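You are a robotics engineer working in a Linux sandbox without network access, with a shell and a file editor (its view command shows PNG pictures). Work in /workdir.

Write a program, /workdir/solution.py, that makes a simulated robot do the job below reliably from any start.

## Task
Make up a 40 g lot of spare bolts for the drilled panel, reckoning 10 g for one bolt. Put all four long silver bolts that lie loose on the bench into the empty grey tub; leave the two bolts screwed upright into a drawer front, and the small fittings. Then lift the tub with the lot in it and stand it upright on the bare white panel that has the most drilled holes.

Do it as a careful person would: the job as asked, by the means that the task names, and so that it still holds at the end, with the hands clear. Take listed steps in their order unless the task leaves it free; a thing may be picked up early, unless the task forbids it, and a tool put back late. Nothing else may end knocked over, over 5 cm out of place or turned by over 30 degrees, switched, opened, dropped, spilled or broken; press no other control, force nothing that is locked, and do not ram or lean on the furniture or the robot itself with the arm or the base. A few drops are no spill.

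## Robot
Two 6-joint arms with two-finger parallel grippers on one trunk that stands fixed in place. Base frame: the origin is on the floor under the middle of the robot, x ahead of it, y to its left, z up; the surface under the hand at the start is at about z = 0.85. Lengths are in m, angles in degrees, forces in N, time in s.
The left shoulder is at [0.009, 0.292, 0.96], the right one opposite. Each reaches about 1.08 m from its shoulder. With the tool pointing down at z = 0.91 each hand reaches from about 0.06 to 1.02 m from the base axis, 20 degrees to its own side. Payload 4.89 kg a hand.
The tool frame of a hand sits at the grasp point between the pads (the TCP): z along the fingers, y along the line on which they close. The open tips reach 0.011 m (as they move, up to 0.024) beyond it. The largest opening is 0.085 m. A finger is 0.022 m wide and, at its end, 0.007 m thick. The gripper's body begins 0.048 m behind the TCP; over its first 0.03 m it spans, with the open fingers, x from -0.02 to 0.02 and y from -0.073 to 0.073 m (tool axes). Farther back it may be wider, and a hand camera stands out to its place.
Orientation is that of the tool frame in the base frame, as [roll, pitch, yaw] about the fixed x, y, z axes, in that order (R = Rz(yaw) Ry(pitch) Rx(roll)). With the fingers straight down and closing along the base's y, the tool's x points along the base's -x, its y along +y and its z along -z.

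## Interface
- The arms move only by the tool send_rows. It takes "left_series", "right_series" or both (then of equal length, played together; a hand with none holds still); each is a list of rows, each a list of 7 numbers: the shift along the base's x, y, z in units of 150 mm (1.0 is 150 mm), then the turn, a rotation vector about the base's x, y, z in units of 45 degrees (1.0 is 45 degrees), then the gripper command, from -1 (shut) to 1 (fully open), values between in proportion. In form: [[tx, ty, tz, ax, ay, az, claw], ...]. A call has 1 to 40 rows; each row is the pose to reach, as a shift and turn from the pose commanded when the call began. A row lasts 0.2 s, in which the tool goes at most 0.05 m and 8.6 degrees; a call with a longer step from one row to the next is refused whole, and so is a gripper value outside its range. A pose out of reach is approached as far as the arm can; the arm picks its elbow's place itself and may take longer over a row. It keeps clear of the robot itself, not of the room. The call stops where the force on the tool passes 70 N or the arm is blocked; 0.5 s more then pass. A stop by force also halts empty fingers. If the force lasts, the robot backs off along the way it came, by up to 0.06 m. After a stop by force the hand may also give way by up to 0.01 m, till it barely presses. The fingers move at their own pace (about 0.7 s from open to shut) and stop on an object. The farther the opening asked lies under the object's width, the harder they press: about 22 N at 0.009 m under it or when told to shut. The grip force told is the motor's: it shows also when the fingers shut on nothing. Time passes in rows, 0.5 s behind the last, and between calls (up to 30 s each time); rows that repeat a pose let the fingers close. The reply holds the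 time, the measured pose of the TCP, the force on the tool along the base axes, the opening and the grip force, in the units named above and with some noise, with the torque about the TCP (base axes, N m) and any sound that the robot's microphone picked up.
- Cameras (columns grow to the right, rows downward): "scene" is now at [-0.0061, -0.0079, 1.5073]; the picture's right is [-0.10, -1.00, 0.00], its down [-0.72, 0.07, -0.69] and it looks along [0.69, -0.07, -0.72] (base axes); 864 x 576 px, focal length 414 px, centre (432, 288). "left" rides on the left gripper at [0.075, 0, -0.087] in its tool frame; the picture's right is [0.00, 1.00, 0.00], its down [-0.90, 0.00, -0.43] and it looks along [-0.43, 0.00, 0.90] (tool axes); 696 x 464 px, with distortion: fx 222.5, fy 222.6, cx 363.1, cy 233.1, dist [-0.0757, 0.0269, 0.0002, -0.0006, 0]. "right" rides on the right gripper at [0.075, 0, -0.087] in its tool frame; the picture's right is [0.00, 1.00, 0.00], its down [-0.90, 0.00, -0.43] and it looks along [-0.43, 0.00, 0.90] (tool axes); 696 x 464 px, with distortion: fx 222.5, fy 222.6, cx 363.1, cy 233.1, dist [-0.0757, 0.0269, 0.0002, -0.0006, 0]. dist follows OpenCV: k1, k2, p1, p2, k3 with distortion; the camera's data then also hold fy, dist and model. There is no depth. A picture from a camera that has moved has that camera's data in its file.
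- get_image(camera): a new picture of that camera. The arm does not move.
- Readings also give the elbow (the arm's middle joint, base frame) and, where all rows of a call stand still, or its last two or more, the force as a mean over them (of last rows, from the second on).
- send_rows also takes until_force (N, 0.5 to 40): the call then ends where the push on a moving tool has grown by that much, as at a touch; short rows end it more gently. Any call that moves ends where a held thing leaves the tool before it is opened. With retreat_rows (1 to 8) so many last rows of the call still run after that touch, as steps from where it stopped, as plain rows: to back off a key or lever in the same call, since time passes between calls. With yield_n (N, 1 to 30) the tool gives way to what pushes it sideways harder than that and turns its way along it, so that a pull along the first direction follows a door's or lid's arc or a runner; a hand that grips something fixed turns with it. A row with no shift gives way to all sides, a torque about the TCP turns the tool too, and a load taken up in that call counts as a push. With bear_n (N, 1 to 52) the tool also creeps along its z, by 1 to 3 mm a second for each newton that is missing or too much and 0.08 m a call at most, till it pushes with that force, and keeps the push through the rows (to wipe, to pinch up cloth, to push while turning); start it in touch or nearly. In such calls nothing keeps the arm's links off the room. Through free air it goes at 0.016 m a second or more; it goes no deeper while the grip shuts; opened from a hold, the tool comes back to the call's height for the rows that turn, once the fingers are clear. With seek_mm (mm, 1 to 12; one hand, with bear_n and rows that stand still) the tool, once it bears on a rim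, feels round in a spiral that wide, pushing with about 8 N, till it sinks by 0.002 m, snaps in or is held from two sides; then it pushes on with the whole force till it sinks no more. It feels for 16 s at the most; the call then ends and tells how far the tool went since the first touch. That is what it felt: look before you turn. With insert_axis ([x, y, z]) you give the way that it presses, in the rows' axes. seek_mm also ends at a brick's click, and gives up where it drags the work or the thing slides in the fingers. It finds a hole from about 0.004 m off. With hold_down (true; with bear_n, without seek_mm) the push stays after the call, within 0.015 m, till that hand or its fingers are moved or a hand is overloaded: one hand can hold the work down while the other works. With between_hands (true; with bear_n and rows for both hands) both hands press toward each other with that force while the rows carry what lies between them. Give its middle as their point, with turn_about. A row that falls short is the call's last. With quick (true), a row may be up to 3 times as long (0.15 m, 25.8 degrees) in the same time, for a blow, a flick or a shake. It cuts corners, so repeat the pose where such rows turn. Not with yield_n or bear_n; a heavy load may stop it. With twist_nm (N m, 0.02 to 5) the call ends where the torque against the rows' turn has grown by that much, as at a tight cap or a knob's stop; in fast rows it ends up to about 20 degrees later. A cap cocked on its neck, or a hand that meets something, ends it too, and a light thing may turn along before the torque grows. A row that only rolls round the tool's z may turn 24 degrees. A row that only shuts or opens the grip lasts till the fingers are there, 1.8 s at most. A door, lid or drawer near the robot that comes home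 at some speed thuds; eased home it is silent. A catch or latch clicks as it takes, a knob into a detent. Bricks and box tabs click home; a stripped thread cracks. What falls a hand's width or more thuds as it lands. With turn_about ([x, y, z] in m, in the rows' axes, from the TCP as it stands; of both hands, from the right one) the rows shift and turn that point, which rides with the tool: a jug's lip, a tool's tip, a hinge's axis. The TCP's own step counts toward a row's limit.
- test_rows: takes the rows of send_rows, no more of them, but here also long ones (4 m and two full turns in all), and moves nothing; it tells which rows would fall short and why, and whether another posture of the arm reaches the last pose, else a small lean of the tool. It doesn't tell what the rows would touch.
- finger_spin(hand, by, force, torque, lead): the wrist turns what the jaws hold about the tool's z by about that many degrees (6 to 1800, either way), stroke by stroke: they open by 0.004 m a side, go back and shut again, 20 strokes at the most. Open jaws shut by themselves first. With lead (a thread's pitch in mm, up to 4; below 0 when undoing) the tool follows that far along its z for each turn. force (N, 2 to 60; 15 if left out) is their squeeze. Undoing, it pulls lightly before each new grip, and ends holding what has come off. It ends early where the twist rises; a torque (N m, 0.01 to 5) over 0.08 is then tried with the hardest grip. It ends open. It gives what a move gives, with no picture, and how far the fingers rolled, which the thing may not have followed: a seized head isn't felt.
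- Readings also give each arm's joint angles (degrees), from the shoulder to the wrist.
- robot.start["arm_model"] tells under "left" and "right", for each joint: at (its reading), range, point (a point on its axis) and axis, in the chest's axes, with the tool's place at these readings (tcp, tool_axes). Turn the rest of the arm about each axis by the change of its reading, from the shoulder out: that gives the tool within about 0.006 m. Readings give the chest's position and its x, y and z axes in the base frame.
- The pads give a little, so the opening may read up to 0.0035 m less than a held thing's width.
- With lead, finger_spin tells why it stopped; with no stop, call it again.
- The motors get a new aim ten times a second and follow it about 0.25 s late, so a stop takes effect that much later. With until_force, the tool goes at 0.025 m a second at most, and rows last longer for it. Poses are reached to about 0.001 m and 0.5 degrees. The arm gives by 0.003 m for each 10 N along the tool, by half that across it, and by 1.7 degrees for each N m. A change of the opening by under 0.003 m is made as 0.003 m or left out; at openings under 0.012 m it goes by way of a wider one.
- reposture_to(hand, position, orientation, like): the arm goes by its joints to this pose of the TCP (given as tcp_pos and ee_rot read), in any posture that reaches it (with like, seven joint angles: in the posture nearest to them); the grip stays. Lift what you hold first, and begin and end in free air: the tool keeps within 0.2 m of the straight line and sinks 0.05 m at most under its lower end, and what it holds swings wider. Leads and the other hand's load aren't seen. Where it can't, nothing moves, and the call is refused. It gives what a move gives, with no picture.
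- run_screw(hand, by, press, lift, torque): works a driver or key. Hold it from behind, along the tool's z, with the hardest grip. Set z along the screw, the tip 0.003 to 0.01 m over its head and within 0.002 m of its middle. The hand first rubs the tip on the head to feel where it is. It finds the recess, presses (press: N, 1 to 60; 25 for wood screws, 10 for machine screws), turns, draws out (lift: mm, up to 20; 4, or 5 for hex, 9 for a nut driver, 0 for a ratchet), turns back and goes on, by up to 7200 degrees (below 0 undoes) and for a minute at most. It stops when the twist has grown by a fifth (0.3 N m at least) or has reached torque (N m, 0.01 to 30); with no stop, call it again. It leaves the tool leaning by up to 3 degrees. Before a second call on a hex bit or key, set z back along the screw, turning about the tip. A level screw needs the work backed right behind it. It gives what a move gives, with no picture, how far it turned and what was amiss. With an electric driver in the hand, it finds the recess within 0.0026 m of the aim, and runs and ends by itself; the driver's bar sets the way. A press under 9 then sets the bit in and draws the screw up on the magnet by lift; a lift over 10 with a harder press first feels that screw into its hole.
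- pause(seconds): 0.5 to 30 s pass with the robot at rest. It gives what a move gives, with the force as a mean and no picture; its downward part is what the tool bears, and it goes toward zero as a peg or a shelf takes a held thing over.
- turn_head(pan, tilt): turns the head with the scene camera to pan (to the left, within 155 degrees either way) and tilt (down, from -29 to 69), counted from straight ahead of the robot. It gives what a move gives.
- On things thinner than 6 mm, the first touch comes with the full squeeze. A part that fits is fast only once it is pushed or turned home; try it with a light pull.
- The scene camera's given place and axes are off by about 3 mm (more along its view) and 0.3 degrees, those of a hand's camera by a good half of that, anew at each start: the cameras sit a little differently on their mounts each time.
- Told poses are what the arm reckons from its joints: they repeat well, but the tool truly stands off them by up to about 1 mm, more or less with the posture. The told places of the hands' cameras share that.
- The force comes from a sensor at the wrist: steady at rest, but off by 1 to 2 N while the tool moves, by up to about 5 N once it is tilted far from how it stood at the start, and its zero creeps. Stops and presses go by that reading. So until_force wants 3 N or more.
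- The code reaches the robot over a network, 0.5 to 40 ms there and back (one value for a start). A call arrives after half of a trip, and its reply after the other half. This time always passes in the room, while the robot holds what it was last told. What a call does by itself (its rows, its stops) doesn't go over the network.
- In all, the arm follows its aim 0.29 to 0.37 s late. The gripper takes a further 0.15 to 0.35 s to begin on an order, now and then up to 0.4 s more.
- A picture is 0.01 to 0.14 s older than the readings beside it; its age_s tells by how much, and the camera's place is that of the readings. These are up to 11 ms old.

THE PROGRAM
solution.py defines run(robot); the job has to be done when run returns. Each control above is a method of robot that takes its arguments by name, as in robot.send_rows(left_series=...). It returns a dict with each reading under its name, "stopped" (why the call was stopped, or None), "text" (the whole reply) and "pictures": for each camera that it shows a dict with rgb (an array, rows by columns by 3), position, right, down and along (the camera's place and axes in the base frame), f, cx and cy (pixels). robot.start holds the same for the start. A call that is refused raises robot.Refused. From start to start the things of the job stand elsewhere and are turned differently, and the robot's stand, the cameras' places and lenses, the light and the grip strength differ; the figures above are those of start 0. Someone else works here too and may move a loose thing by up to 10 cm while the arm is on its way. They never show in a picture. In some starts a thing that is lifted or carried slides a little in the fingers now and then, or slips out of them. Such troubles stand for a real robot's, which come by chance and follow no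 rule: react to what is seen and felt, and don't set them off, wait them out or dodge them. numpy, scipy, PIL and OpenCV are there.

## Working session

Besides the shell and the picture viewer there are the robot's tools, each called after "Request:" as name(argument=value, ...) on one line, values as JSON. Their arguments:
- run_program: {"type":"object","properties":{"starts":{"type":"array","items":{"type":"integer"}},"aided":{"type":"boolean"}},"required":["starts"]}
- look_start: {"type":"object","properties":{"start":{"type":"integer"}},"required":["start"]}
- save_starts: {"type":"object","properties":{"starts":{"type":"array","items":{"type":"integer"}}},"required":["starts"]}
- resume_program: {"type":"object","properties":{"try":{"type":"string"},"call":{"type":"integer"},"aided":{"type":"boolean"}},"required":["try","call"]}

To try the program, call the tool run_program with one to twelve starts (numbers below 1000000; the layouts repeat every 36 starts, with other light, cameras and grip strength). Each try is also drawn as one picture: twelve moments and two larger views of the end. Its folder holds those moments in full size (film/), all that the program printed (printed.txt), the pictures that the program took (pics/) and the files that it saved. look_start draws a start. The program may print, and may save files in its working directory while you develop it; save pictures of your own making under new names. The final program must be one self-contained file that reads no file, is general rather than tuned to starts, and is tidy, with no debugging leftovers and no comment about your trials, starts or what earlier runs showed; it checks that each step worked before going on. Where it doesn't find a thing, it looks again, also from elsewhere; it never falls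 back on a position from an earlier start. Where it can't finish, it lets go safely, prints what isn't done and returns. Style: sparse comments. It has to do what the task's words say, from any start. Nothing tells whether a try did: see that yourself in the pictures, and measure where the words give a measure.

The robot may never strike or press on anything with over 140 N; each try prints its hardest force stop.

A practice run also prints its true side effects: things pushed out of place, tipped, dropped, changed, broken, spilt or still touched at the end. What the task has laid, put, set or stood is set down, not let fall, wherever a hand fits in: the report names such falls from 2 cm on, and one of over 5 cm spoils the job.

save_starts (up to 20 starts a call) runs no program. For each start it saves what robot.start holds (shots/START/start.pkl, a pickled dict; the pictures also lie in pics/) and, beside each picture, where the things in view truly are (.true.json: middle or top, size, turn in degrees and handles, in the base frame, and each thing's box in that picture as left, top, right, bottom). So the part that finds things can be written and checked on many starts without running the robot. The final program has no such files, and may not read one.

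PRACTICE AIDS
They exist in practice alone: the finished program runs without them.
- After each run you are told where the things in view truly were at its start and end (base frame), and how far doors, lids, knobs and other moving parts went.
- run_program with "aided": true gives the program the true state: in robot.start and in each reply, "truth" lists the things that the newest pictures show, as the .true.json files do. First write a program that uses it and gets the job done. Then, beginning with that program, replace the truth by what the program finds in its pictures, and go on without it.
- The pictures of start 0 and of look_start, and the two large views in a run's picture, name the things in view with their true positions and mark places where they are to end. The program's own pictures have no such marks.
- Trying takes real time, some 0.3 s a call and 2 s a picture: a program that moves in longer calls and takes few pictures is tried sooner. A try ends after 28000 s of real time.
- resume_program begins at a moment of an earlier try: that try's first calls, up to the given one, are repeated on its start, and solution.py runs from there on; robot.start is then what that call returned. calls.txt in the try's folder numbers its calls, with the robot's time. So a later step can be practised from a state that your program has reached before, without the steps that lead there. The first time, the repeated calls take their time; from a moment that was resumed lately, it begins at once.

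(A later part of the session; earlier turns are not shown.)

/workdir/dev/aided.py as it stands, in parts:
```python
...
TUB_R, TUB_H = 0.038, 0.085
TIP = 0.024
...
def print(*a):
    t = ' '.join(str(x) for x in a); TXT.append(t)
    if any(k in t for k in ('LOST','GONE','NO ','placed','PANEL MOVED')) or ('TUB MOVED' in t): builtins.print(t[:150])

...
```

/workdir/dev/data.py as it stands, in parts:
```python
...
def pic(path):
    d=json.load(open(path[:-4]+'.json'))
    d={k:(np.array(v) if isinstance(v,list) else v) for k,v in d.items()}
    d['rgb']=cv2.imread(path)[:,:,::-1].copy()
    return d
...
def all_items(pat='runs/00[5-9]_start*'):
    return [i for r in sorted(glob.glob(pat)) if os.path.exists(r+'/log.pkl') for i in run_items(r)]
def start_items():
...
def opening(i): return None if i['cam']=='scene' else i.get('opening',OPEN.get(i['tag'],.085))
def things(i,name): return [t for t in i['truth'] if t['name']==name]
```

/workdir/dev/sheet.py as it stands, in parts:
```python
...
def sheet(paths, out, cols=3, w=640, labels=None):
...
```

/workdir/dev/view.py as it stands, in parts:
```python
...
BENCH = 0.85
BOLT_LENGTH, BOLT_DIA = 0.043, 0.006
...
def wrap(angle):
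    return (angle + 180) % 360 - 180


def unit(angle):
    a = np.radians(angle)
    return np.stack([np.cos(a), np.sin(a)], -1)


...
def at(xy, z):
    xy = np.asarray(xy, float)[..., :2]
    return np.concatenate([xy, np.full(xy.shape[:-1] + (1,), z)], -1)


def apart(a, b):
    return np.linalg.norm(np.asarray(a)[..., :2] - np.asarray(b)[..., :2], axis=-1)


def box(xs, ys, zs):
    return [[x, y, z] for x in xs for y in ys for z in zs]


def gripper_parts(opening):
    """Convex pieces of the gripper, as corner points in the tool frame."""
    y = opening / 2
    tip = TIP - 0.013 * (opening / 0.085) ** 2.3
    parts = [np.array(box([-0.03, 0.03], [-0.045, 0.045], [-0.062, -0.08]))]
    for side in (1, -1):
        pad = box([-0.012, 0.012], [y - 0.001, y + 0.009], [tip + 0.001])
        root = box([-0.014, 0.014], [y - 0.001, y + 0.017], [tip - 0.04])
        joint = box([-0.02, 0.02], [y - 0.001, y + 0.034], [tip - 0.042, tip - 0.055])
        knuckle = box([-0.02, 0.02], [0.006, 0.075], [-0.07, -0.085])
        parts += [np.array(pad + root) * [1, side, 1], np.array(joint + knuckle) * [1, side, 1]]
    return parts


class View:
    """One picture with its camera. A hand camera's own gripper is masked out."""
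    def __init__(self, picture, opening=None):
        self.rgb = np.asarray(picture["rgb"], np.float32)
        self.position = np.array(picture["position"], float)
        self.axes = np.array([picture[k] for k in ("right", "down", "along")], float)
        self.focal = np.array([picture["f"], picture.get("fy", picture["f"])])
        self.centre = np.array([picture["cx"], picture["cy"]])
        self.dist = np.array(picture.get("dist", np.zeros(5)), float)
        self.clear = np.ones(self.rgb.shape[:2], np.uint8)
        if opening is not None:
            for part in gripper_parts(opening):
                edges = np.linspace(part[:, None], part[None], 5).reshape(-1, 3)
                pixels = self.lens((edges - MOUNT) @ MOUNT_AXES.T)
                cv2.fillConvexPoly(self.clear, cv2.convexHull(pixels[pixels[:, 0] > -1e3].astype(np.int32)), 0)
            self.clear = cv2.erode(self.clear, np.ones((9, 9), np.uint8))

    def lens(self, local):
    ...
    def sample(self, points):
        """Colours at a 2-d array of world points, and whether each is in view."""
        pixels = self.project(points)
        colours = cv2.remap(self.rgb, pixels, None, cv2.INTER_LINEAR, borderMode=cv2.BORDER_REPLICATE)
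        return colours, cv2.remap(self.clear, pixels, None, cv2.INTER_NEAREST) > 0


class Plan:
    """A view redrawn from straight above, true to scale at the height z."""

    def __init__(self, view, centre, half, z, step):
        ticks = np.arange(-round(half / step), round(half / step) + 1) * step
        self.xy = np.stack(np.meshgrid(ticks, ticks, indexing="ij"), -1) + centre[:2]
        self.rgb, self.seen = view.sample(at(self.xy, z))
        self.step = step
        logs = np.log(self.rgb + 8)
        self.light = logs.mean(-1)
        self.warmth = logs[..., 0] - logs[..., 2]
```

View /workdir/dev/s1.png

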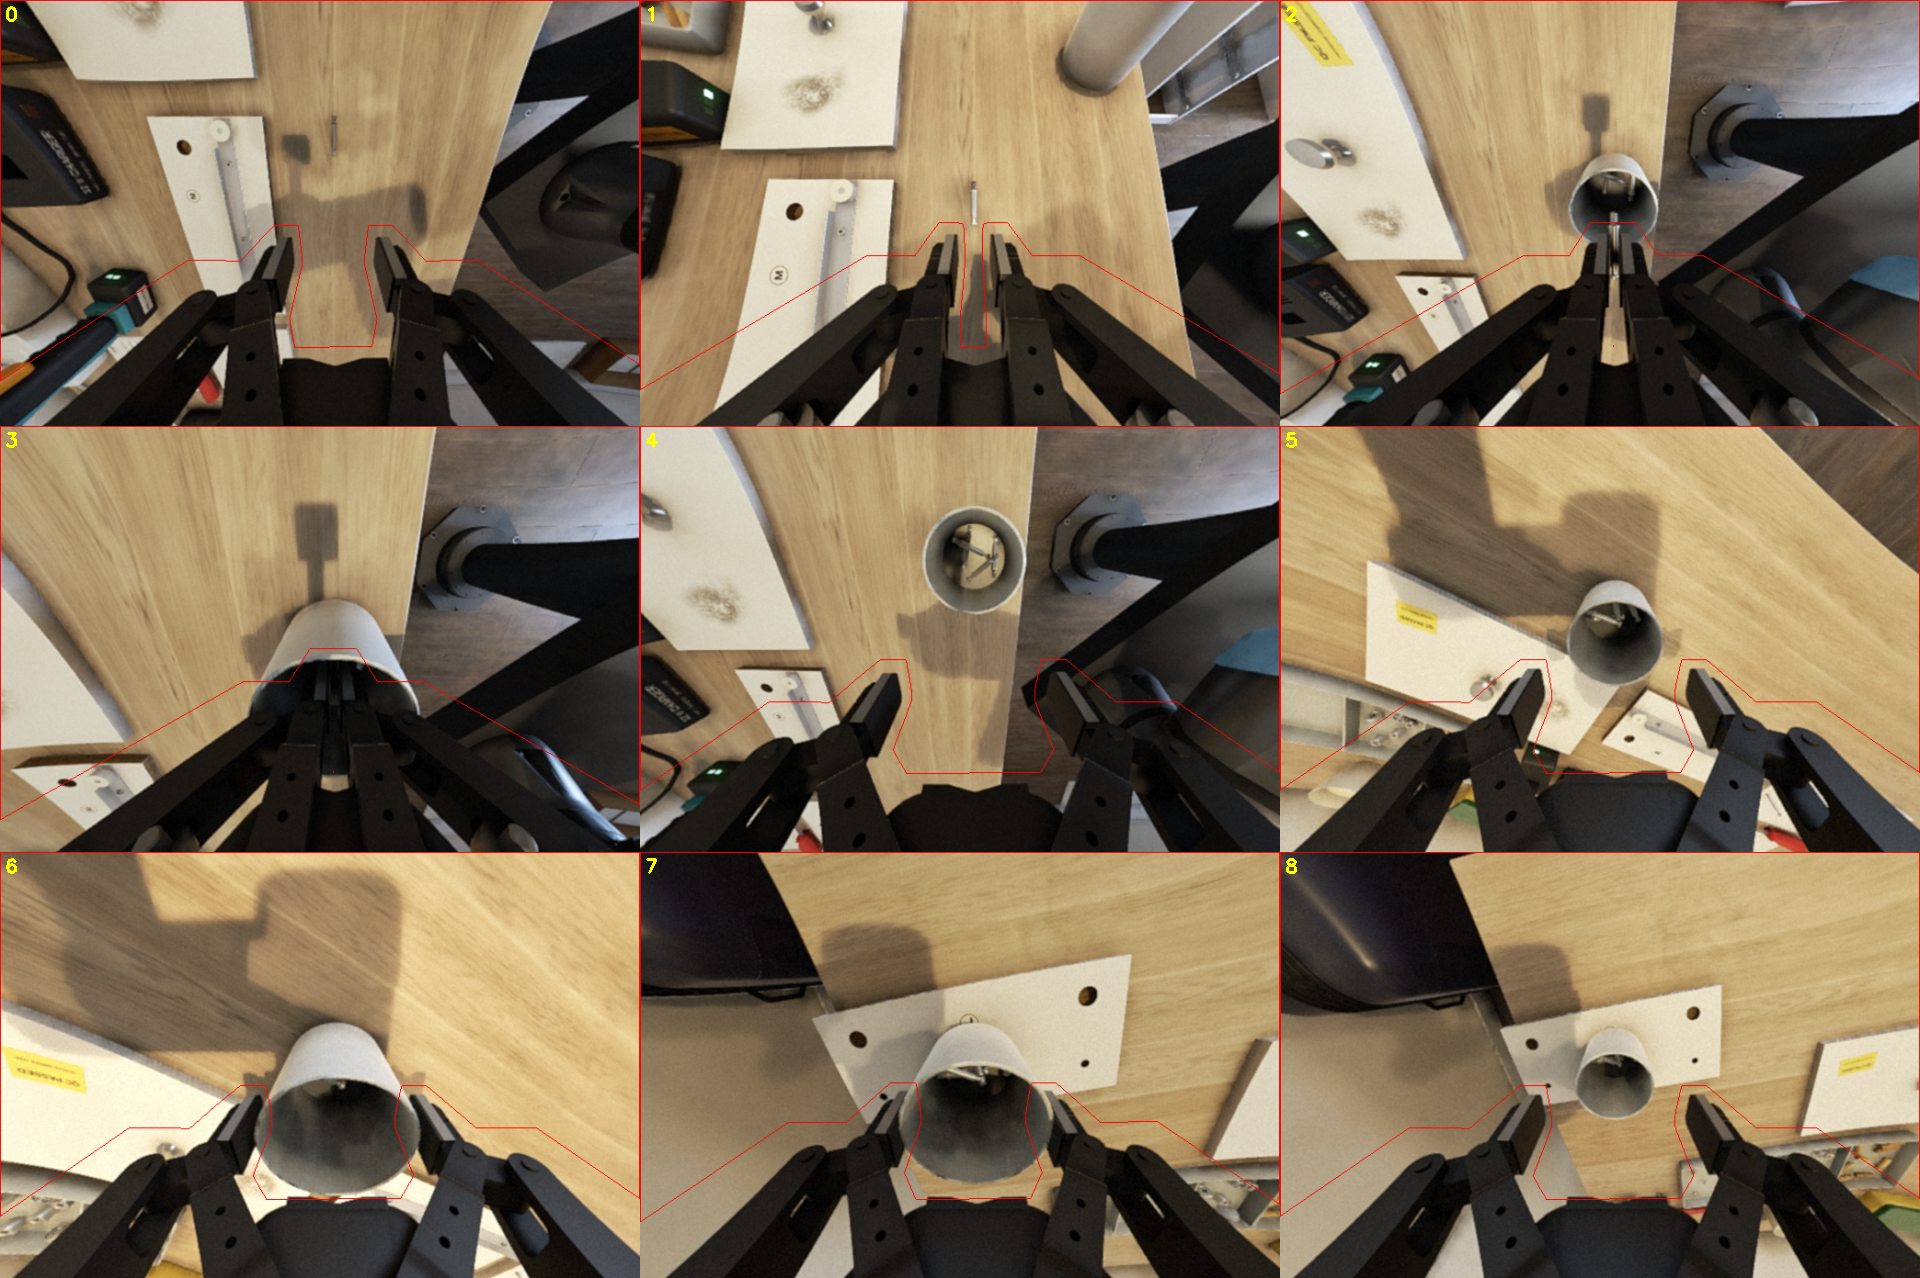

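View /workdir/dev/s2.png

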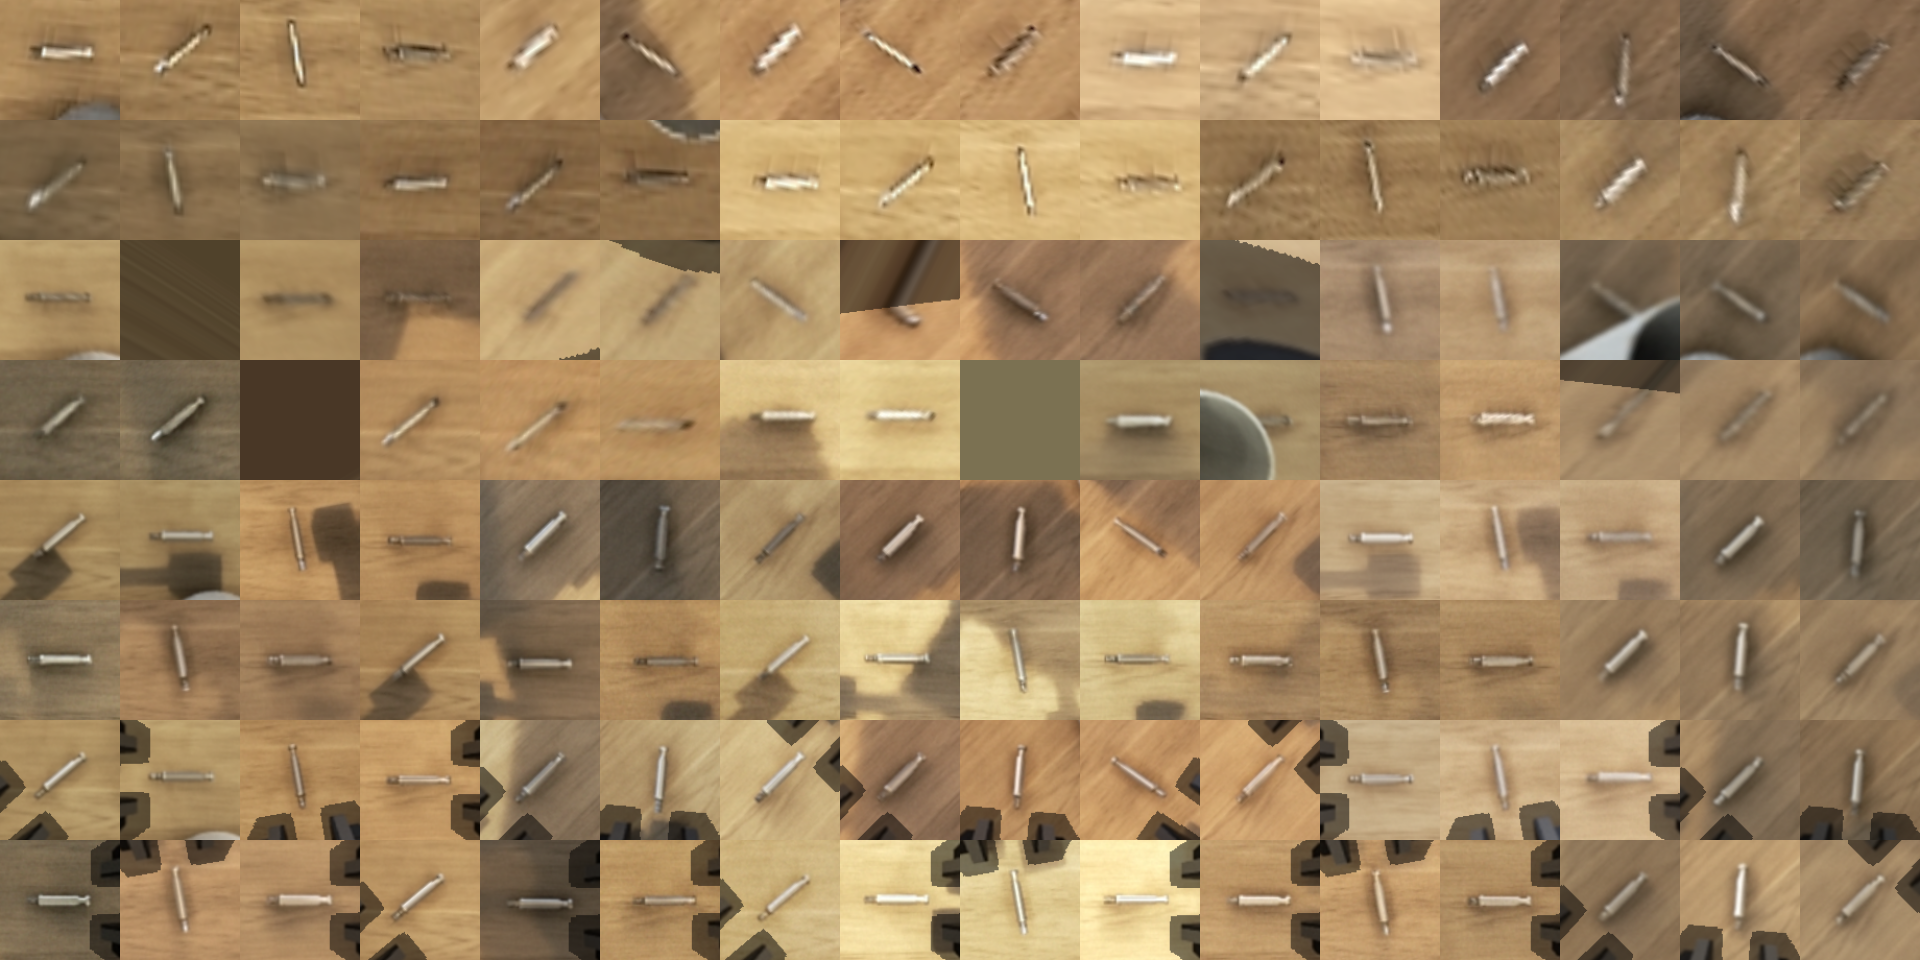

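```bash
cd /workdir; python3 - <<'E'
s=open('dev/view.py').read()
s=s.replace("joint = box([-0.02, 0.02], [y - 0.001, y + 0.034], [tip - 0.042, tip - 0.055])","joint = box([-0.014, 0.014], [y - 0.001, y + 0.032], [tip - 0.044, tip - 0.055])")
s=s.replace("np.ones((9, 9), np.uint8))","np.ones((7, 7), np.uint8))")
i=s.index("class Plan:")
s=s[:i].rstrip('\n')+'''

    def ground(self, z):
        """Middle and half width of the part of the level z that the picture shows well."""
        height = self.position[2] - z
        ahead = self.axes[2, :2] / max(-self.axes[2, 2], 0.5)
        return self.position[:2] + 0.8 * height * ahead, min(1.4 * height, 0.8)

    def grain(self, points):
        """Width of one pixel at these points."""
        return np.linalg.norm(points - self.position, axis=-1) / self.focal[0]


def tones(rgb):
    """Log brightness, and warmth (red over blue), which is high on wood and low on metal and paint."""
    logs = np.log(np.asarray(rgb, np.float32) + 8)
    return logs.mean(-1), logs[..., 0] - logs[..., 2]


class Plan:
    """A view redrawn from straight above, true to scale at the height z."""

    def __init__(self, view, centre, half, z, step):
        ticks = np.arange(-round(half / step), round(half / step) + 1) * step
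        self.xy = np.stack(np.meshgrid(ticks, ticks, indexing="ij"), -1) + centre[:2]
        self.step = step
        self.rgb, self.seen = view.sample(at(self.xy, z))
        self.seen &= apart(self.xy, view.position) < 2.1 * (view.position[2] - z)
        self.light, self.warmth = tones(self.rgb)

    def cells(self, length):
        return 2 * int(length / self.step / 2) + 1

    def read(self, layer, xy):
        index = np.moveaxis((xy - self.xy[0, 0]) / self.step, -1, 0)
        return ndimage.map_coordinates(layer, index, output=float, order=1)

    def peaks(self, score, least, spacing, count):
        tops = (score >= ndimage.maximum_filter(score, self.cells(spacing))) & (score > least)
        return sorted(map(tuple, np.argwhere(tops)), key=lambda cell: -score[cell])[:count]
'''
open('dev/view.py','w').write(s)
E
cat > dev/bolts.py <<'E'
from view import *


def wood_tones(view):
    """Brightness and warmth of the lit bench top in this picture."""
    centre, half = view.ground(BENCH)
    plan = Plan(view, centre, half, BENCH, half / 60)
    light, warmth = plan.light[plan.seen], plan.warmth[plan.seen]
    key = warmth + 0.6 * light
    low, high = np.percentile(key, [85, 97])
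    lit = (key >= low) & (key <= high)
    return np.median(light[lit]), np.median(warmth[lit])


def whiteness(view, light, warmth):
    """About 0 on wood, lit or shaded, and about 1 on white paint."""
    return (0.5 * (light - view.wood[0]) + view.wood[1] - warmth) / 0.45


def oddness(plan):
    """How much each cell stands out, as bare metal does, from the ground round it; and that ground."""
    ground = tones(cv2.medianBlur(plan.rgb.astype(np.uint8), plan.cells(0.024)))
    odd = np.hypot((plan.light - ground[0]) / 0.25, np.maximum(ground[1] - plan.warmth, 0) / 0.15)
    return np.tanh(odd) * plan.seen, ground


def bar_scores(plan, odd, angle):
    """Response to a bolt-sized bar along this angle that has nothing beside or beyond it."""
    size = int(1.42 * len(odd))
    turn = cv2.getRotationMatrix2D(((len(odd) - 1) / 2,) * 2, -angle, 1)
    turn[:, 2] += (size - len(odd)) / 2
    upright = cv2.warpAffine(odd, turn, (size, size))
    piece = cv2.blur(upright, (plan.cells(0.006), plan.cells(0.012)))
    flank = cv2.blur(upright, (plan.cells(0.006), plan.cells(0.040)))

    def shifted(layer, distance, axis):
        return [np.roll(layer, round(sign * distance / plan.step), axis) for sign in (1, -1)]

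    body = np.array([piece] + shifted(piece, 0.012, 0))
    around = np.max(shifted(piece, 0.034, 0) + shifted(flank, 0.012, 1), 0)
    score = (body.min(0) + body.mean(0)) / 2 - around
    return cv2.warpAffine(score, turn, odd.shape, flags=cv2.INTER_LINEAR | cv2.WARP_INVERSE_MAP)


def raw_bolts(view, least=0.08):
    z = BENCH + BOLT_DIA / 2
    centre, half = view.ground(z)
    plan = Plan(view, centre, half, z, float(np.clip(half / 250, 0.001, 0.002)))
    odd, ground = oddness(plan)
    angles = np.arange(0, 180, 12)
    scores = np.array([bar_scores(plan, odd, a) for a in angles])
    best = scores.max(0)
    out = []
    for cell in plan.peaks(best, least, 0.04, 60):
        xy, angle = plan.xy[cell], angles[scores[:, cell[0], cell[1]].argmax()]
        t = unit(np.arange(0, 360, 10))
        ring = xy + np.outer(0.034 * t[:, 0], unit(angle)) + np.outer(0.016 * t[:, 1], unit(angle + 90))
        seen = plan.read(plan.seen, ring) > 0.5
        if seen.sum() < 10: continue
        l, w = plan.read(plan.light, ring[seen]), plan.read(plan.warmth, ring[seen])
        wh = whiteness(view, l, w)
        bar = xy + np.outer(np.linspace(-.015, .015, 11), unit(angle))
        out.append(dict(xy=xy, angle=angle, score=best[cell], seen=seen.mean(), wh=np.median(wh), wh80=np.percentile(wh, 80), whs=np.subtract(*np.percentile(wh, [85, 15])), light=np.median(l) - view.wood[0], l20=np.percentile(l, 20) - view.wood[0], warm=np.median(w) - view.wood[1],
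                        grey=plan.read(ground[1] - plan.warmth, bar).mean(), dl=plan.read(plan.light - ground[0], bar).mean(), ringodd=plan.read(odd, ring[seen]).mean(), grain=view.grain(at(xy, z))))
    return out
E
cat >> dev/data.py <<'E'
def loose_truth(items):
    """All loose bolt places per run (any time)."""
    d={}
    for i in items:
        for t in things(i,'spare cam bolt'):
            if t['centre'][2]<0.855: d.setdefault(i['run'],{})[tuple(np.round(t['centre'],2))]=t
    return d
E
cat > dev/ev_bolt.py <<'E'
import sys,time; sys.path.insert(0,'dev')
from data import *; from bolts import *
from multiprocessing import Pool
cv2.setNumThreads(1)
it=[i for i in all_items() if i['tag'] in('parked','survey','bolt_look','bolt_hover','tub_count','panel_look','done','tub_above')]+start_items()
LT=loose_truth(it)
def f(i):
    v=View(pic(i['path']),opening(i)); v.wood=wood_tones(v)
    out=raw_bolts(v)
    for c in out:
        ds=[(apart(c['xy'],t['centre']),t) for t in LT[i['run']].values()]
        d,t=min(ds,key=lambda a:a[0]); c['d']=d; c['da']=abs(wrap(2*(c['angle']-t['yaw']-90))/2); c['path']=i['path']; c['tag']=i['tag']; c['cam']=i['cam']; c['open']=opening(i)
    return out
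t=time.time()
with Pool(2) as p: R=p.map(f,it)
print(time.time()-t,len(it))
pickle.dump(R,open('dev/bolt_raw.pkl','wb'))
E
python3 dev/ev_bolt.py; python3 - <<'E'
import pickle,numpy as np
R=pickle.load(open('/workdir/dev/bolt_raw.pkl','rb')); C=[c for r in R for c in r]
P=[c for c in C if c['d']<0.012]; N=[c for c in C if c['d']>0.03]
print(len(P),len(N))
np.set_printoptions(precision=3,suppress=True,linewidth=150)
for k in ('score','seen','wh','wh80','whs','light','l20','warm','grey','dl','ringodd','grain','da','d'):
    print(k.ljust(8),np.percentile([c[k] for c in P],[0,1,5,50,95,99,100]),np.percentile([c[k] for c in N],[1,5,25,50,75,95,99]))
E
```

```text
88.04701638221741 282
519 15527
score    [0.082 0.287 0.395 0.625 0.754 0.793 0.826] [0.084 0.097 0.194 0.354 0.458 0.596 0.692]
seen     [0.528 0.611 0.861 1.    1.    1.    1.   ] [0.472 0.611 0.861 1.    1.    1.    1.   ]
wh       [-1.134 -1.074 -0.204 -0.054  0.088  0.242  0.413] [-1.757 -1.173 -0.31  -0.063  0.168  1.05   1.215]
wh80     [-1.08  -1.014 -0.138  0.007  0.192  0.377  1.659] [-1.324 -0.56   0.003  0.341  1.003  1.274  1.836]
whs      [0.033 0.065 0.085 0.155 0.352 0.604 1.961] [0.044 0.116 0.327 0.931 1.473 2.193 2.848]
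light    [-0.724 -0.558 -0.362 -0.029  0.048  0.093  0.138] [-2.022 -1.513 -0.58  -0.206 -0.044  0.274  0.373]
l20      [-0.796 -0.626 -0.467 -0.07   0.02   0.054  0.127] [-2.182 -1.964 -1.033 -0.439 -0.173  0.136  0.332]
warm     [-0.209 -0.15  -0.086  0.003  0.034  0.245  0.272] [-0.627 -0.465 -0.296 -0.137 -0.023  0.037  0.167]
grey     [-0.16  -0.05   0.026  0.207  0.349  0.398  0.45 ] [-0.376 -0.183 -0.019  0.022  0.074  0.21   0.311]
dl       [-0.453 -0.337 -0.236  0.192  0.461  0.589  0.778] [-0.978 -0.618 -0.213 -0.039  0.068  0.352  0.711]
ringodd  [0.038 0.046 0.062 0.116 0.17  0.2   0.263] [0.031 0.073 0.128 0.19  0.263 0.383 0.476]
grain    [0.001 0.001 0.001 0.002 0.003 0.003 0.003] [0.001 0.001 0.001 0.002 0.002 0.003 0.004]
da       [ 2.    2.    2.    5.    9.   28.56 46.  ] [ 2.  6. 18. 41. 66. 86. 90.]
d        [0.    0.    0.001 0.004 0.008 0.011 0.012] [0.044 0.074 0.135 0.209 0.331 0.543 0.73 ]
```

```bash
cd /workdir; cat > dev/show_bolt.py <<'E'
import sys; sys.path.insert(0,'dev')
from data import *; from bolts import *; from sheet import *
def show(cs,out,txt=lambda c:f"{c['score']:.2f}"):
    ims=[]
    for c in cs:
        v=View(pic(c['path']),c['open']); p=Plan(v,c['xy'],0.06,0.853,0.001); im=p.rgb[:,:,::-1].astype(np.uint8).copy(); im[~p.seen]//=2
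        cv2.putText(im,txt(c),(2,12),0,0.4,(0,255,255),1); cv2.putText(im,c['tag'][:9]+c['cam'][0],(2,116),0,0.4,(0,255,255),1); ims.append(im)
    sheet(ims,out,cols=16,w=121,labels=['']*len(ims))
E
python3 - <<'E'
import sys; sys.path.insert(0,'dev')
from show_bolt import *
R=pickle.load(open('/workdir/dev/bolt_raw.pkl','rb')); C=[c for r in R for c in r]
ok=lambda c: c['whs']<0.6 and c['wh80']<0.4 and c['ringodd']<0.21 and c['l20']>-0.9 and c['seen']>0.6 and c['grey']>0.02
P=[c for c in C if c['d']<0.012]; N=[c for c in C if c['d']>0.03 and ok(c)]
for th in (.2,.3,.4,.5): print(th,sum(c['score']>th and ok(c) for c in P),len(P),sum(c['score']>th for c in N))
N.sort(key=lambda c:-c['score']); P.sort(key=lambda c:c['score']*ok(c))
show(N[:192:3]+P[:48],'dev/s1.png')
E
```

```text
0.2 482 519 570
0.3 481 519 357
0.4 465 519 240
0.5 422 519 200
```

View /workdir/dev/s1.png

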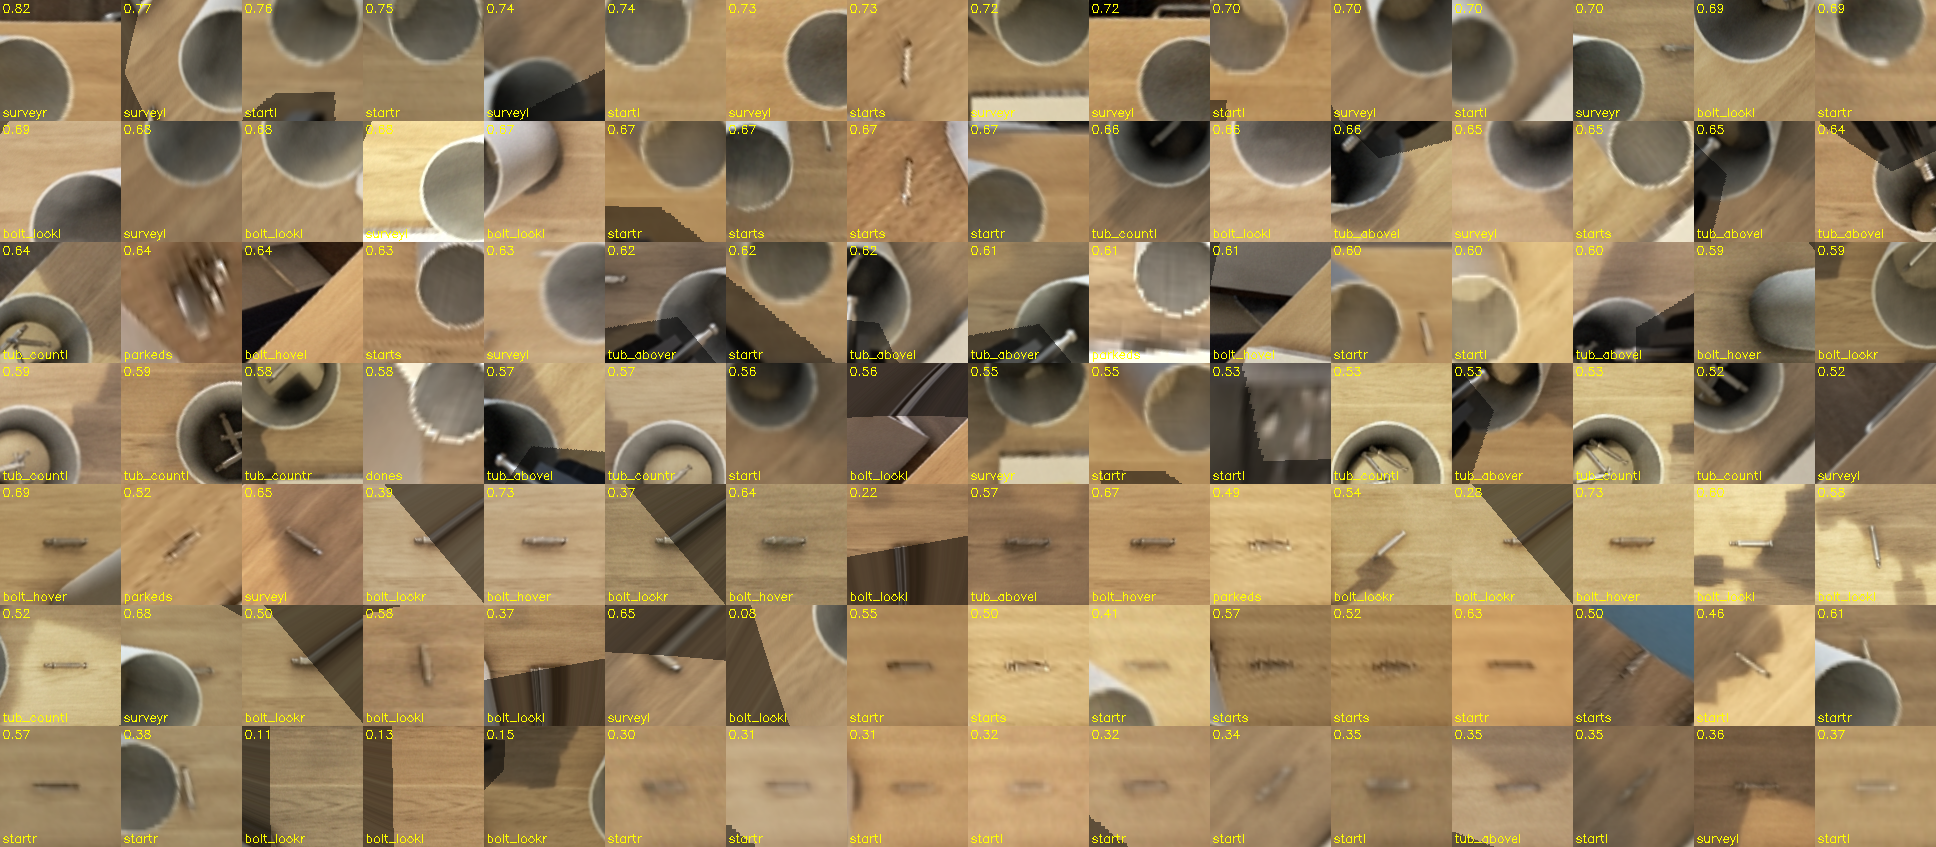

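```bash
cd /workdir; cat > dev/tub.py <<'E'
from bolts import *

RIM_R = TUB_R - 0.0015


def rim_fit(view, guess, z):
    """Middle and radius of the bright rim near a guess, and the share of it that shows."""
    rays = unit(np.arange(0, 360, 5))
    centre, radius = np.array(guess, float), RIM_R
    grain = view.grain(at(centre, z))
    inset = round(max(0.003, 1.8 * grain) / 0.0004)
    for span in (0.007, 0.004):
        offsets = np.arange(-span - inset * 0.0004, span + inset * 0.0004, 0.0004)
        rings = centre + rays[:, None] * (radius + offsets)[:, None]
        colours, seen = view.sample(at(rings, z))
        light, warmth = tones(colours)
        light = ndimage.gaussian_filter(light, (0.5, 1))
        step = (light[:, inset:] - light[:, :-inset])[:, :-inset]
        ridge = step + 0.5 * np.minimum(light[:, inset:-inset] - light[:, 2 * inset:], step)
        index = ridge.argmax(1)
        rows = np.arange(len(rays))
        seen = seen[:, inset:-inset].all(1)
        found = seen & (step[rows, index] > 0.06)
        if found.sum() < 15:
            return None
        points = rings[rows, index + inset][found]
        fit = optimize.least_squares(lambda c: apart(points, c[:2]) - c[2], [*centre, radius],
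                                     loss="cauchy", f_scale=0.0006)
        centre, radius = fit.x[:2], fit.x[2]
    on = np.abs(fit.fun) < max(0.001, 0.5 * grain)
    return centre, radius, on.sum() / seen.sum(), seen.mean()


def raw_tubs(view, foot=BENCH, near=None):
    z = foot + TUB_H
    centre, half = view.ground(z)
    plan = Plan(view, centre, max(half, 0.2), z, float(np.clip(half / 200, 0.001, 0.002)))
    inset = max(0.004, 2 * view.grain(at(centre, z)))
    light = cv2.GaussianBlur(plan.light, (0, 0), 0.001 / plan.step)
    score, count = np.zeros_like(light), np.zeros_like(light)
    for ray in unit(np.arange(0, 360, 10)):
        outer, inner = (tuple(-np.round(ray * r / plan.step).astype(int)) for r in (RIM_R, RIM_R - inset))
        seen = np.roll(plan.seen, outer, (0, 1)) & np.roll(plan.seen, inner, (0, 1))
        score += seen * np.tanh((np.roll(light, outer, (0, 1)) - np.roll(light, inner, (0, 1))) / 0.12)
        count += seen
    score /= np.maximum(count, 22)
    out = []
    for cell in plan.peaks(score, 0.25, 0.03, 8):
        fit = rim_fit(view, plan.xy[cell], z)
        if fit is None: continue
        xy, radius, share, seen = fit
        disc = xy + unit(np.arange(0, 360, 15))[:, None] * np.linspace(0.022, 0.032, 4)[:, None]
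        col, s = view.sample(at(disc, z))
        if s.sum() < 10: continue
        l, w = tones(col[s])
        out.append(dict(xy=xy, score=score[cell], radius=radius, share=share, seen=seen, warm=np.median(w) - view.wood[1], warm80=np.percentile(w, 80) - view.wood[1], light=np.median(l) - view.wood[0], grain=view.grain(at(xy, z))))
    return out
E
cat > dev/ev_tub.py <<'E'
import sys,time; sys.path.insert(0,'dev')
from data import *; from tub import *
from multiprocessing import Pool
cv2.setNumThreads(1)
it=all_items()+start_items()
last=None
for i in it:
    t=things(i,'glue tub')
    if t: last=t[0]
    i['tub']=last; i['listed']=bool(t)
it=[i for i in it if i['tag'] not in ('panel_over','tub_lifted')]
def f(i):
    v=View(pic(i['path']),opening(i)); v.wood=wood_tones(v)
    t=i['tub']; out=raw_tubs(v,t['foot_top_z'][0])
    for c in out:
        c['d']=apart(c['xy'],t['centre']); c['path']=i['path']; c['tag']=i['tag']; c['cam']=i['cam']; c['open']=opening(i); c['run']=i['run']
        r=v.axes[0,:2]/np.linalg.norm(v.axes[0,:2]); e=c['xy']-t['centre'][:2]; c['e']=np.array([e@r,e[0]*r[1]-e[1]*r[0]])
    z=t['foot_top_z'][1]
    _,s=v.sample(at(t['centre'][:2]+unit(np.arange(0,360,10))[None]*0.037,z))
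    return dict(path=i['path'],tag=i['tag'],cam=i['cam'],vis=s.mean(),listed=i['listed'],c=out,open=opening(i),xy=np.array(t['centre'][:2]))
t=time.time()
with Pool(2) as p: R=p.map(f,it)
print(time.time()-t,len(it))
pickle.dump(R,open('dev/tub_raw.pkl','wb'))
C=[c for r in R for c in r['c']]
P=[c for c in C if c['d']<0.01]; N=[c for c in C if c['d']>0.01]
print(len(P),len(N))
np.set_printoptions(precision=4,suppress=True,linewidth=170)
for k in ('score','radius','share','seen','warm','warm80','light','d'):
    print(k.ljust(8),np.percentile([c[k] for c in P],[0,1,5,50,95,99,100]),np.percentile([c[k] for c in N],[1,5,25,50,75,95,99,100]))
import collections
print(collections.Counter((r['tag'],r['cam']=='scene') for r in R if r['vis']>0.5 and not any(c['d']<0.01 for c in r['c'])))
for tag in ('tub_above','tub_count','tub_open','bolt_look'):
    print(tag,'radius',np.percentile([c['radius'] for c in P if c['tag']==tag],[0,5,50,95,100]),'share',np.percentile([c['share'] for c in P if c['tag']==tag],[0,5,50]))
d=collections.defaultdict(list)
for c in P:
    if c['tag'] in('tub_above','tub_open'): d[c['run'][5:],c['cam']].append(c['e']*1000)
for k,v in d.items(): print(k,np.round(v,1).tolist())
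E
python3 dev/ev_tub.py
```

```text
39.07314109802246 340
248 2235
score    [0.4501 0.4802 0.6712 0.9825 0.9987 0.9995 0.9998] [0.3141 0.3689 0.4639 0.5398 0.6152 0.7161 0.7839 0.9943]
radius   [0.0331 0.0353 0.0362 0.0371 0.0383 0.0391 0.0401] [0.0272 0.0309 0.0342 0.0359 0.0376 0.0424 0.0502 0.082 ]
share    [0.3469 0.5723 0.8605 1.     1.     1.     1.    ] [0.1815 0.2331 0.3    0.3611 0.4336 0.5765 0.8537 1.    ]
seen     [0.2222 0.2426 0.3243 1.     1.     1.     1.    ] [0.3056 0.3889 0.5556 0.7222 1.     1.     1.     1.    ]
warm     [-0.5184 -0.4927 -0.4182 -0.2907 -0.2039 -0.0741 -0.0214] [-0.6442 -0.5227 -0.3349 -0.2401 -0.1144  0.042   0.1578  0.5619]
warm80   [-0.4765 -0.4338 -0.3707 -0.2296 -0.0769  0.0054  0.1095] [-0.5647 -0.4147 -0.2373 -0.1066  0.0089  0.1657  0.3407  0.9149]
light    [-1.7046 -1.5815 -1.1819 -0.5688 -0.2646 -0.2251 -0.1992] [-2.1612 -2.0166 -1.4061 -0.8689 -0.3869 -0.0883  0.2161  0.4401]
d        [0.0001 0.0003 0.0007 0.0023 0.0063 0.0079 0.0094] [0.0232 0.0334 0.1321 0.2391 0.3978 0.7054 0.8712 1.1448]
Counter({('bolt_look', False): 2, ('done', True): 2})
tub_above radius [0.0359 0.0363 0.0372 0.0383 0.0385] share [0.3469 0.8788 1.    ]
tub_count radius [0.0352 0.0362 0.0371 0.0382 0.0383] share [0.5    0.8924 1.    ]
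tub_open radius [0.0365 0.0367 0.0375 0.0387 0.0388] share [0.9167 0.9229 0.9583]
bolt_look radius [0.0359 0.0362 0.0371 0.0379 0.0383] share [0.9444 0.955  1.    ]
('005_start0', 'right') [[-2.1, -1.0], [-2.3, -1.0], [-1.0, -0.6]]
('005_start0', 'left') [[-0.8, -1.1], [0.3, -1.2]]
('005_start4', 'left') [[-0.7, 0.1], [0.6, 0.6], [0.9, 0.8], [0.2, 1.7], [0.9, 0.6]]
('006_start1', 'left') [[-0.6, -1.3], [-0.4, -1.3], [1.2, -0.0], [0.8, 0.9], [0.7, -1.0]]
('006_start10', 'right') [[0.1, -0.3], [-0.8, -0.1], [1.7, -0.2]]
('006_start10', 'left') [[1.1, -0.4], [2.4, 0.3]]
('006_start13', 'left') [[0.1, 2.1], [0.0, 2.0], [-1.0, 2.9]]
('006_start16', 'right') [[-1.4, -1.8], [0.1, -1.4], [-0.4, -1.7]]
('006_start16', 'left') [[-0.9, 2.0], [-0.1, 0.1]]
('006_start2', 'right') [[-2.6, 0.7], [-3.5, 8.4], [-3.1, 0.7], [-3.2, 1.4]]
('006_start2', 'left') [[0.9, 3.3], [-1.0, 3.4]]
('006_start3', 'right') [[0.4, -2.3], [1.8, -2.0]]
('006_start3', 'left') [[0.6, -1.8], [0.6, 0.4], [0.2, -1.8]]
('006_start7', 'right') [[-0.2, 0.4], [-0.7, 0.5]]
('006_start7', 'left') [[-0.6, -0.6], [-0.9, -2.2], [-0.6, -0.7]]
('006_start8', 'left') [[-0.3, -1.3], [1.2, -0.7], [0.7, 0.7], [-0.9, 1.2], [0.8, 0.4]]
```

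```bash
cd /workdir; cat > dev/calib.py <<'E'
from tub import *


def side_offset(view, opening):
    """How far the hand camera sits to the right of its told place, from the fingers' mirror symmetry."""
    tip = TIP - 0.013 * (opening / 0.085) ** 2.3
    y, z = np.meshgrid(opening / 2 + np.arange(-0.012, 0.02, 0.0005), tip + np.arange(-0.03, 0.003, 0.001))

    def edges(y):
        pixels = view.lens((np.stack([np.full_like(y, 0.011), y, z], -1) - MOUNT) @ MOUNT_AXES.T)
        light = tones(cv2.remap(view.rgb, pixels, None, cv2.INTER_LINEAR))[0]
        return np.tanh(ndimage.gaussian_filter(light, 1, order=(0, 1)) / 0.1)

    shifts = np.arange(-0.006, 0.006, 0.0002)
    return shifts[np.argmax([(edges(y - d) * edges(-y - d)).sum() for d in shifts])]
E
python3 - <<'E'
import sys,collections; sys.path.insert(0,'dev')
from data import *; from calib import *
R=pickle.load(open('dev/tub_raw.pkl','rb'))
d=collections.defaultdict(list); e=collections.defaultdict(list)
for r in R:
    for c in r['c']:
        if c['d']<0.006 and c['tag'] in('tub_above','tub_open','tub_count'): e[c['run'],c['cam']].append(c['e'][0]*1000)
for i in all_items():
    if i['cam']=='scene' or i['tag'] not in ('survey','bolt_look','bolt_hover','tub_count','tub_open'): continue
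    d[i['run'],i['cam']].append(side_offset(View(pic(i['path']),opening(i)),opening(i))*1000)
for k,v in d.items(): print(k[0][5:],k[1],'err %.1f'%np.mean(e[k]),'offset %.1f'%np.median(v),'spread %.1f..%.1f'%(min(v),max(v)))
E
cat > dev/panel.py <<'E'
from calib import *


def find_holes(plan, white):
    """Dark round spots with white paint all round them."""
    light = cv2.GaussianBlur(plan.light, (0, 0), 0.0012 / plan.step)
    disc = cv2.getStructuringElement(cv2.MORPH_ELLIPSE, (plan.cells(0.028),) * 2)
    depth = cv2.morphologyEx(light, cv2.MORPH_BLACKHAT, disc) * plan.seen
    out = []
    for cell in plan.peaks(depth, 0.15, 0.03, 400):
        xy = plan.xy[cell]
        r = round(0.024 / plan.step)
        if min(cell) < r or max(cell) >= len(depth) - r: continue
        window = np.s_[cell[0] - r:cell[0] + r + 1, cell[1] - r:cell[1] + r + 1]
        labels, _ = ndimage.label(depth[window] > 0.5 * depth[cell])
        spot = plan.xy[window][labels == labels[r, r]]
        xy = spot.mean(0)
        size = 2 * apart(spot, xy).max() + plan.step
        if size > 0.028: continue
        ring = xy + (size / 2 + 0.005) * unit(np.arange(0, 360, 15))
        if plan.read(plan.seen, ring).mean() < 0.9: continue
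        w = plan.read(white, ring)
        out.append(dict(xy=xy, depth=depth[cell], size=size, fill=len(spot) * plan.step ** 2 / (np.pi * size ** 2 / 4), w10=np.percentile(w, 10), w50=np.median(w), ring=np.percentile(plan.read(depth, ring), 90) / depth[cell], l=np.median(plan.read(light, ring))))
    return out


def raw_holes(view):
    z = BENCH + PANEL_H
    centre, half = view.ground(z)
    plan = Plan(view, centre, max(half, 0.3), z, 0.002)
    white = whiteness(view, plan.light, plan.warmth)
    out = find_holes(plan, white)
    for c in out: c['l'] -= view.wood[0]; c['grain'] = view.grain(at(c['xy'], z))
    return out, plan, white
E
cat > dev/ev_hole.py <<'E'
import sys,time; sys.path.insert(0,'dev')
from data import *; from panel import *; from sheet import *
from multiprocessing import Pool
cv2.setNumThreads(1)
it=all_items()+start_items()
last=None
for i in it:
    t=things(i,'drilled panel')
    if t: last=t[0]
    i['panel']=last; i['listed']=bool(t)
it=[i for i in it if i['tag'] in ('panel_over','tub_lifted','parked','start','survey','panel_look','done')]
def f(i):
    v=View(pic(i['path']),opening(i)); v.wood=wood_tones(v)
    t=i['panel']; out,plan,white=raw_holes(v)
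    for c in out:
        e=c['xy']-t['centre'][:2]; c['loc']=np.array([e@unit(t['yaw']),e@unit(t['yaw']+90)]); c['path']=i['path']; c['tag']=i['tag']; c['cam']=i['cam']; c['open']=opening(i); c['run']=i['run']
    return out
t=time.time()
with Pool(2) as p: R=p.map(f,it)
print(time.time()-t,len(it))
pickle.dump(R,open('dev/hole_raw.pkl','wb'))
C=[c for r in R for c in r]
on=lambda c:(np.abs(c['loc'])<PANEL_SIZE/2).all()
import collections
print(collections.Counter(tuple(np.round(c['loc']/0.005).astype(int)*5) for c in C if on(c) and c['cam']!='scene').most_common(24))
np.set_printoptions(precision=3,suppress=True,linewidth=170)
P=[c for c in C if on(c) and c['w10']>0.3 and abs(c['loc'][1])<0.045 and not (abs(c['loc'][0])<0.02)]; N=[c for c in C if not on(c)]
print(len(P),len(N))
for k in ('depth','size','fill','w10','w50','ring','l'):
    print(k.ljust(8),np.percentile([c[k] for c in P],[0,1,5,50,95,99,100]),np.percentile([c[k] for c in N],[1,5,25,50,75,95,99,100]))
ims=[]
for i in [i for i in it if i['tag']=='parked'][:6]+[i for i in it if i['tag']=='panel_look'][:6]+[i for i in it if i['tag']=='panel_over' and i['cam']!='scene'][:6]:
    v=View(pic(i['path']),opening(i)); v.wood=wood_tones(v)
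    p=Plan(v,np.array(i['panel']['centre']),0.24,0.865,0.0015); w=whiteness(v,p.light,p.warmth)
    ims.append(cv2.applyColorMap(np.clip(w*128+64,0,255).astype(np.uint8),cv2.COLORMAP_JET)*p.seen[...,None].astype(np.uint8))
sheet(ims,'dev/s1.png',cols=6,w=300)
E
python3 dev/ev_hole.py | sed 's/np.int64//g'
```

```text
005_start0 right err -1.8 offset 1.4 spread 1.4..1.4
005_start0 left err -0.4 offset 0.8 spread 0.6..0.8
005_start4 left err 0.2 offset -0.2 spread -0.4..-0.2
006_start1 left err 0.4 offset -0.2 spread -0.2..-0.0
006_start10 right err -0.1 offset -0.6 spread -0.6..-0.6
006_start10 left err 1.7 offset -0.9 spread -1.0..-0.8
006_start13 left err -0.2 offset 0.6 spread 0.6..0.8
006_start16 right err -0.6 offset 0.6 spread 0.4..0.6
006_start16 left err -0.3 offset 0.8 spread 0.8..0.8
006_start2 right err -2.6 offset 2.2 spread 2.2..2.2
006_start2 left err -0.0 offset -0.4 spread -0.4..-0.4
006_start3 right err 0.8 offset -1.0 spread -1.0..-1.0
006_start3 left err 0.6 offset 0.2 spread 0.2..0.4
006_start7 right err -0.5 offset 0.8 spread 0.6..0.8
006_start7 left err -0.5 offset 0.2 spread 0.2..0.2
006_start8 left err 0.2 offset -0.0 spread -0.0..-0.0
15.727261781692505 160
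[(((105), (-35)), 49), (((105), (30)), 47), (((35), (30)), 37), (((-35), (30)), 26), (((-105), (-35)), 20), (((-105), (30)), 17), (((0), (-30)), 12), (((-110), (-35)), 10), (((-5), (-30)), 10), (((-105), (-30)), 9), (((0), (-25)), 9), (((-110), (30)), 9), (((-105), (35)), 7), (((-35), (35)), 7), (((35), (35)), 7), (((-105), (-40)), 7), (((-105), (25)), 7), (((110), (-35)), 6), (((-5), (-25)), 5), (((110), (30)), 5), (((105), (-40)), 5), (((-40), (30)), 5), (((-5), (-35)), 4), (((105), (25)), 4)]
608 9261
depth    [0.161 0.289 0.539 1.655 2.578 2.847 3.195] [0.154 0.171 0.276 0.437 0.775 1.478 2.312 2.967]
size     [0.005 0.006 0.007 0.009 0.016 0.017 0.019] [0.004 0.006 0.011 0.016 0.021 0.027 0.028 0.028]
fill     [0.42  0.458 0.561 0.687 0.812 0.882 0.893] [0.147 0.201 0.303 0.403 0.512 0.687 0.874 1.273]
w10      [0.303 0.363 0.605 1.071 1.266 1.322 1.354] [-2.503 -2.097 -1.35  -0.716 -0.112  0.796  1.173  1.995]
w50      [0.361 0.49  0.731 1.106 1.298 1.36  1.382] [-2.055 -1.587 -0.861 -0.163  0.345  1.131  1.725  2.075]
ring     [0.001 0.001 0.003 0.012 0.102 0.174 0.26 ] [0.016 0.083 0.229 0.336 0.451 0.626 0.747 1.563]
l        [-0.284 -0.123  0.025  0.341  0.453  0.47   0.485] [-2.185 -2.017 -1.153 -0.544 -0.142  0.292  0.426  0.712]
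```

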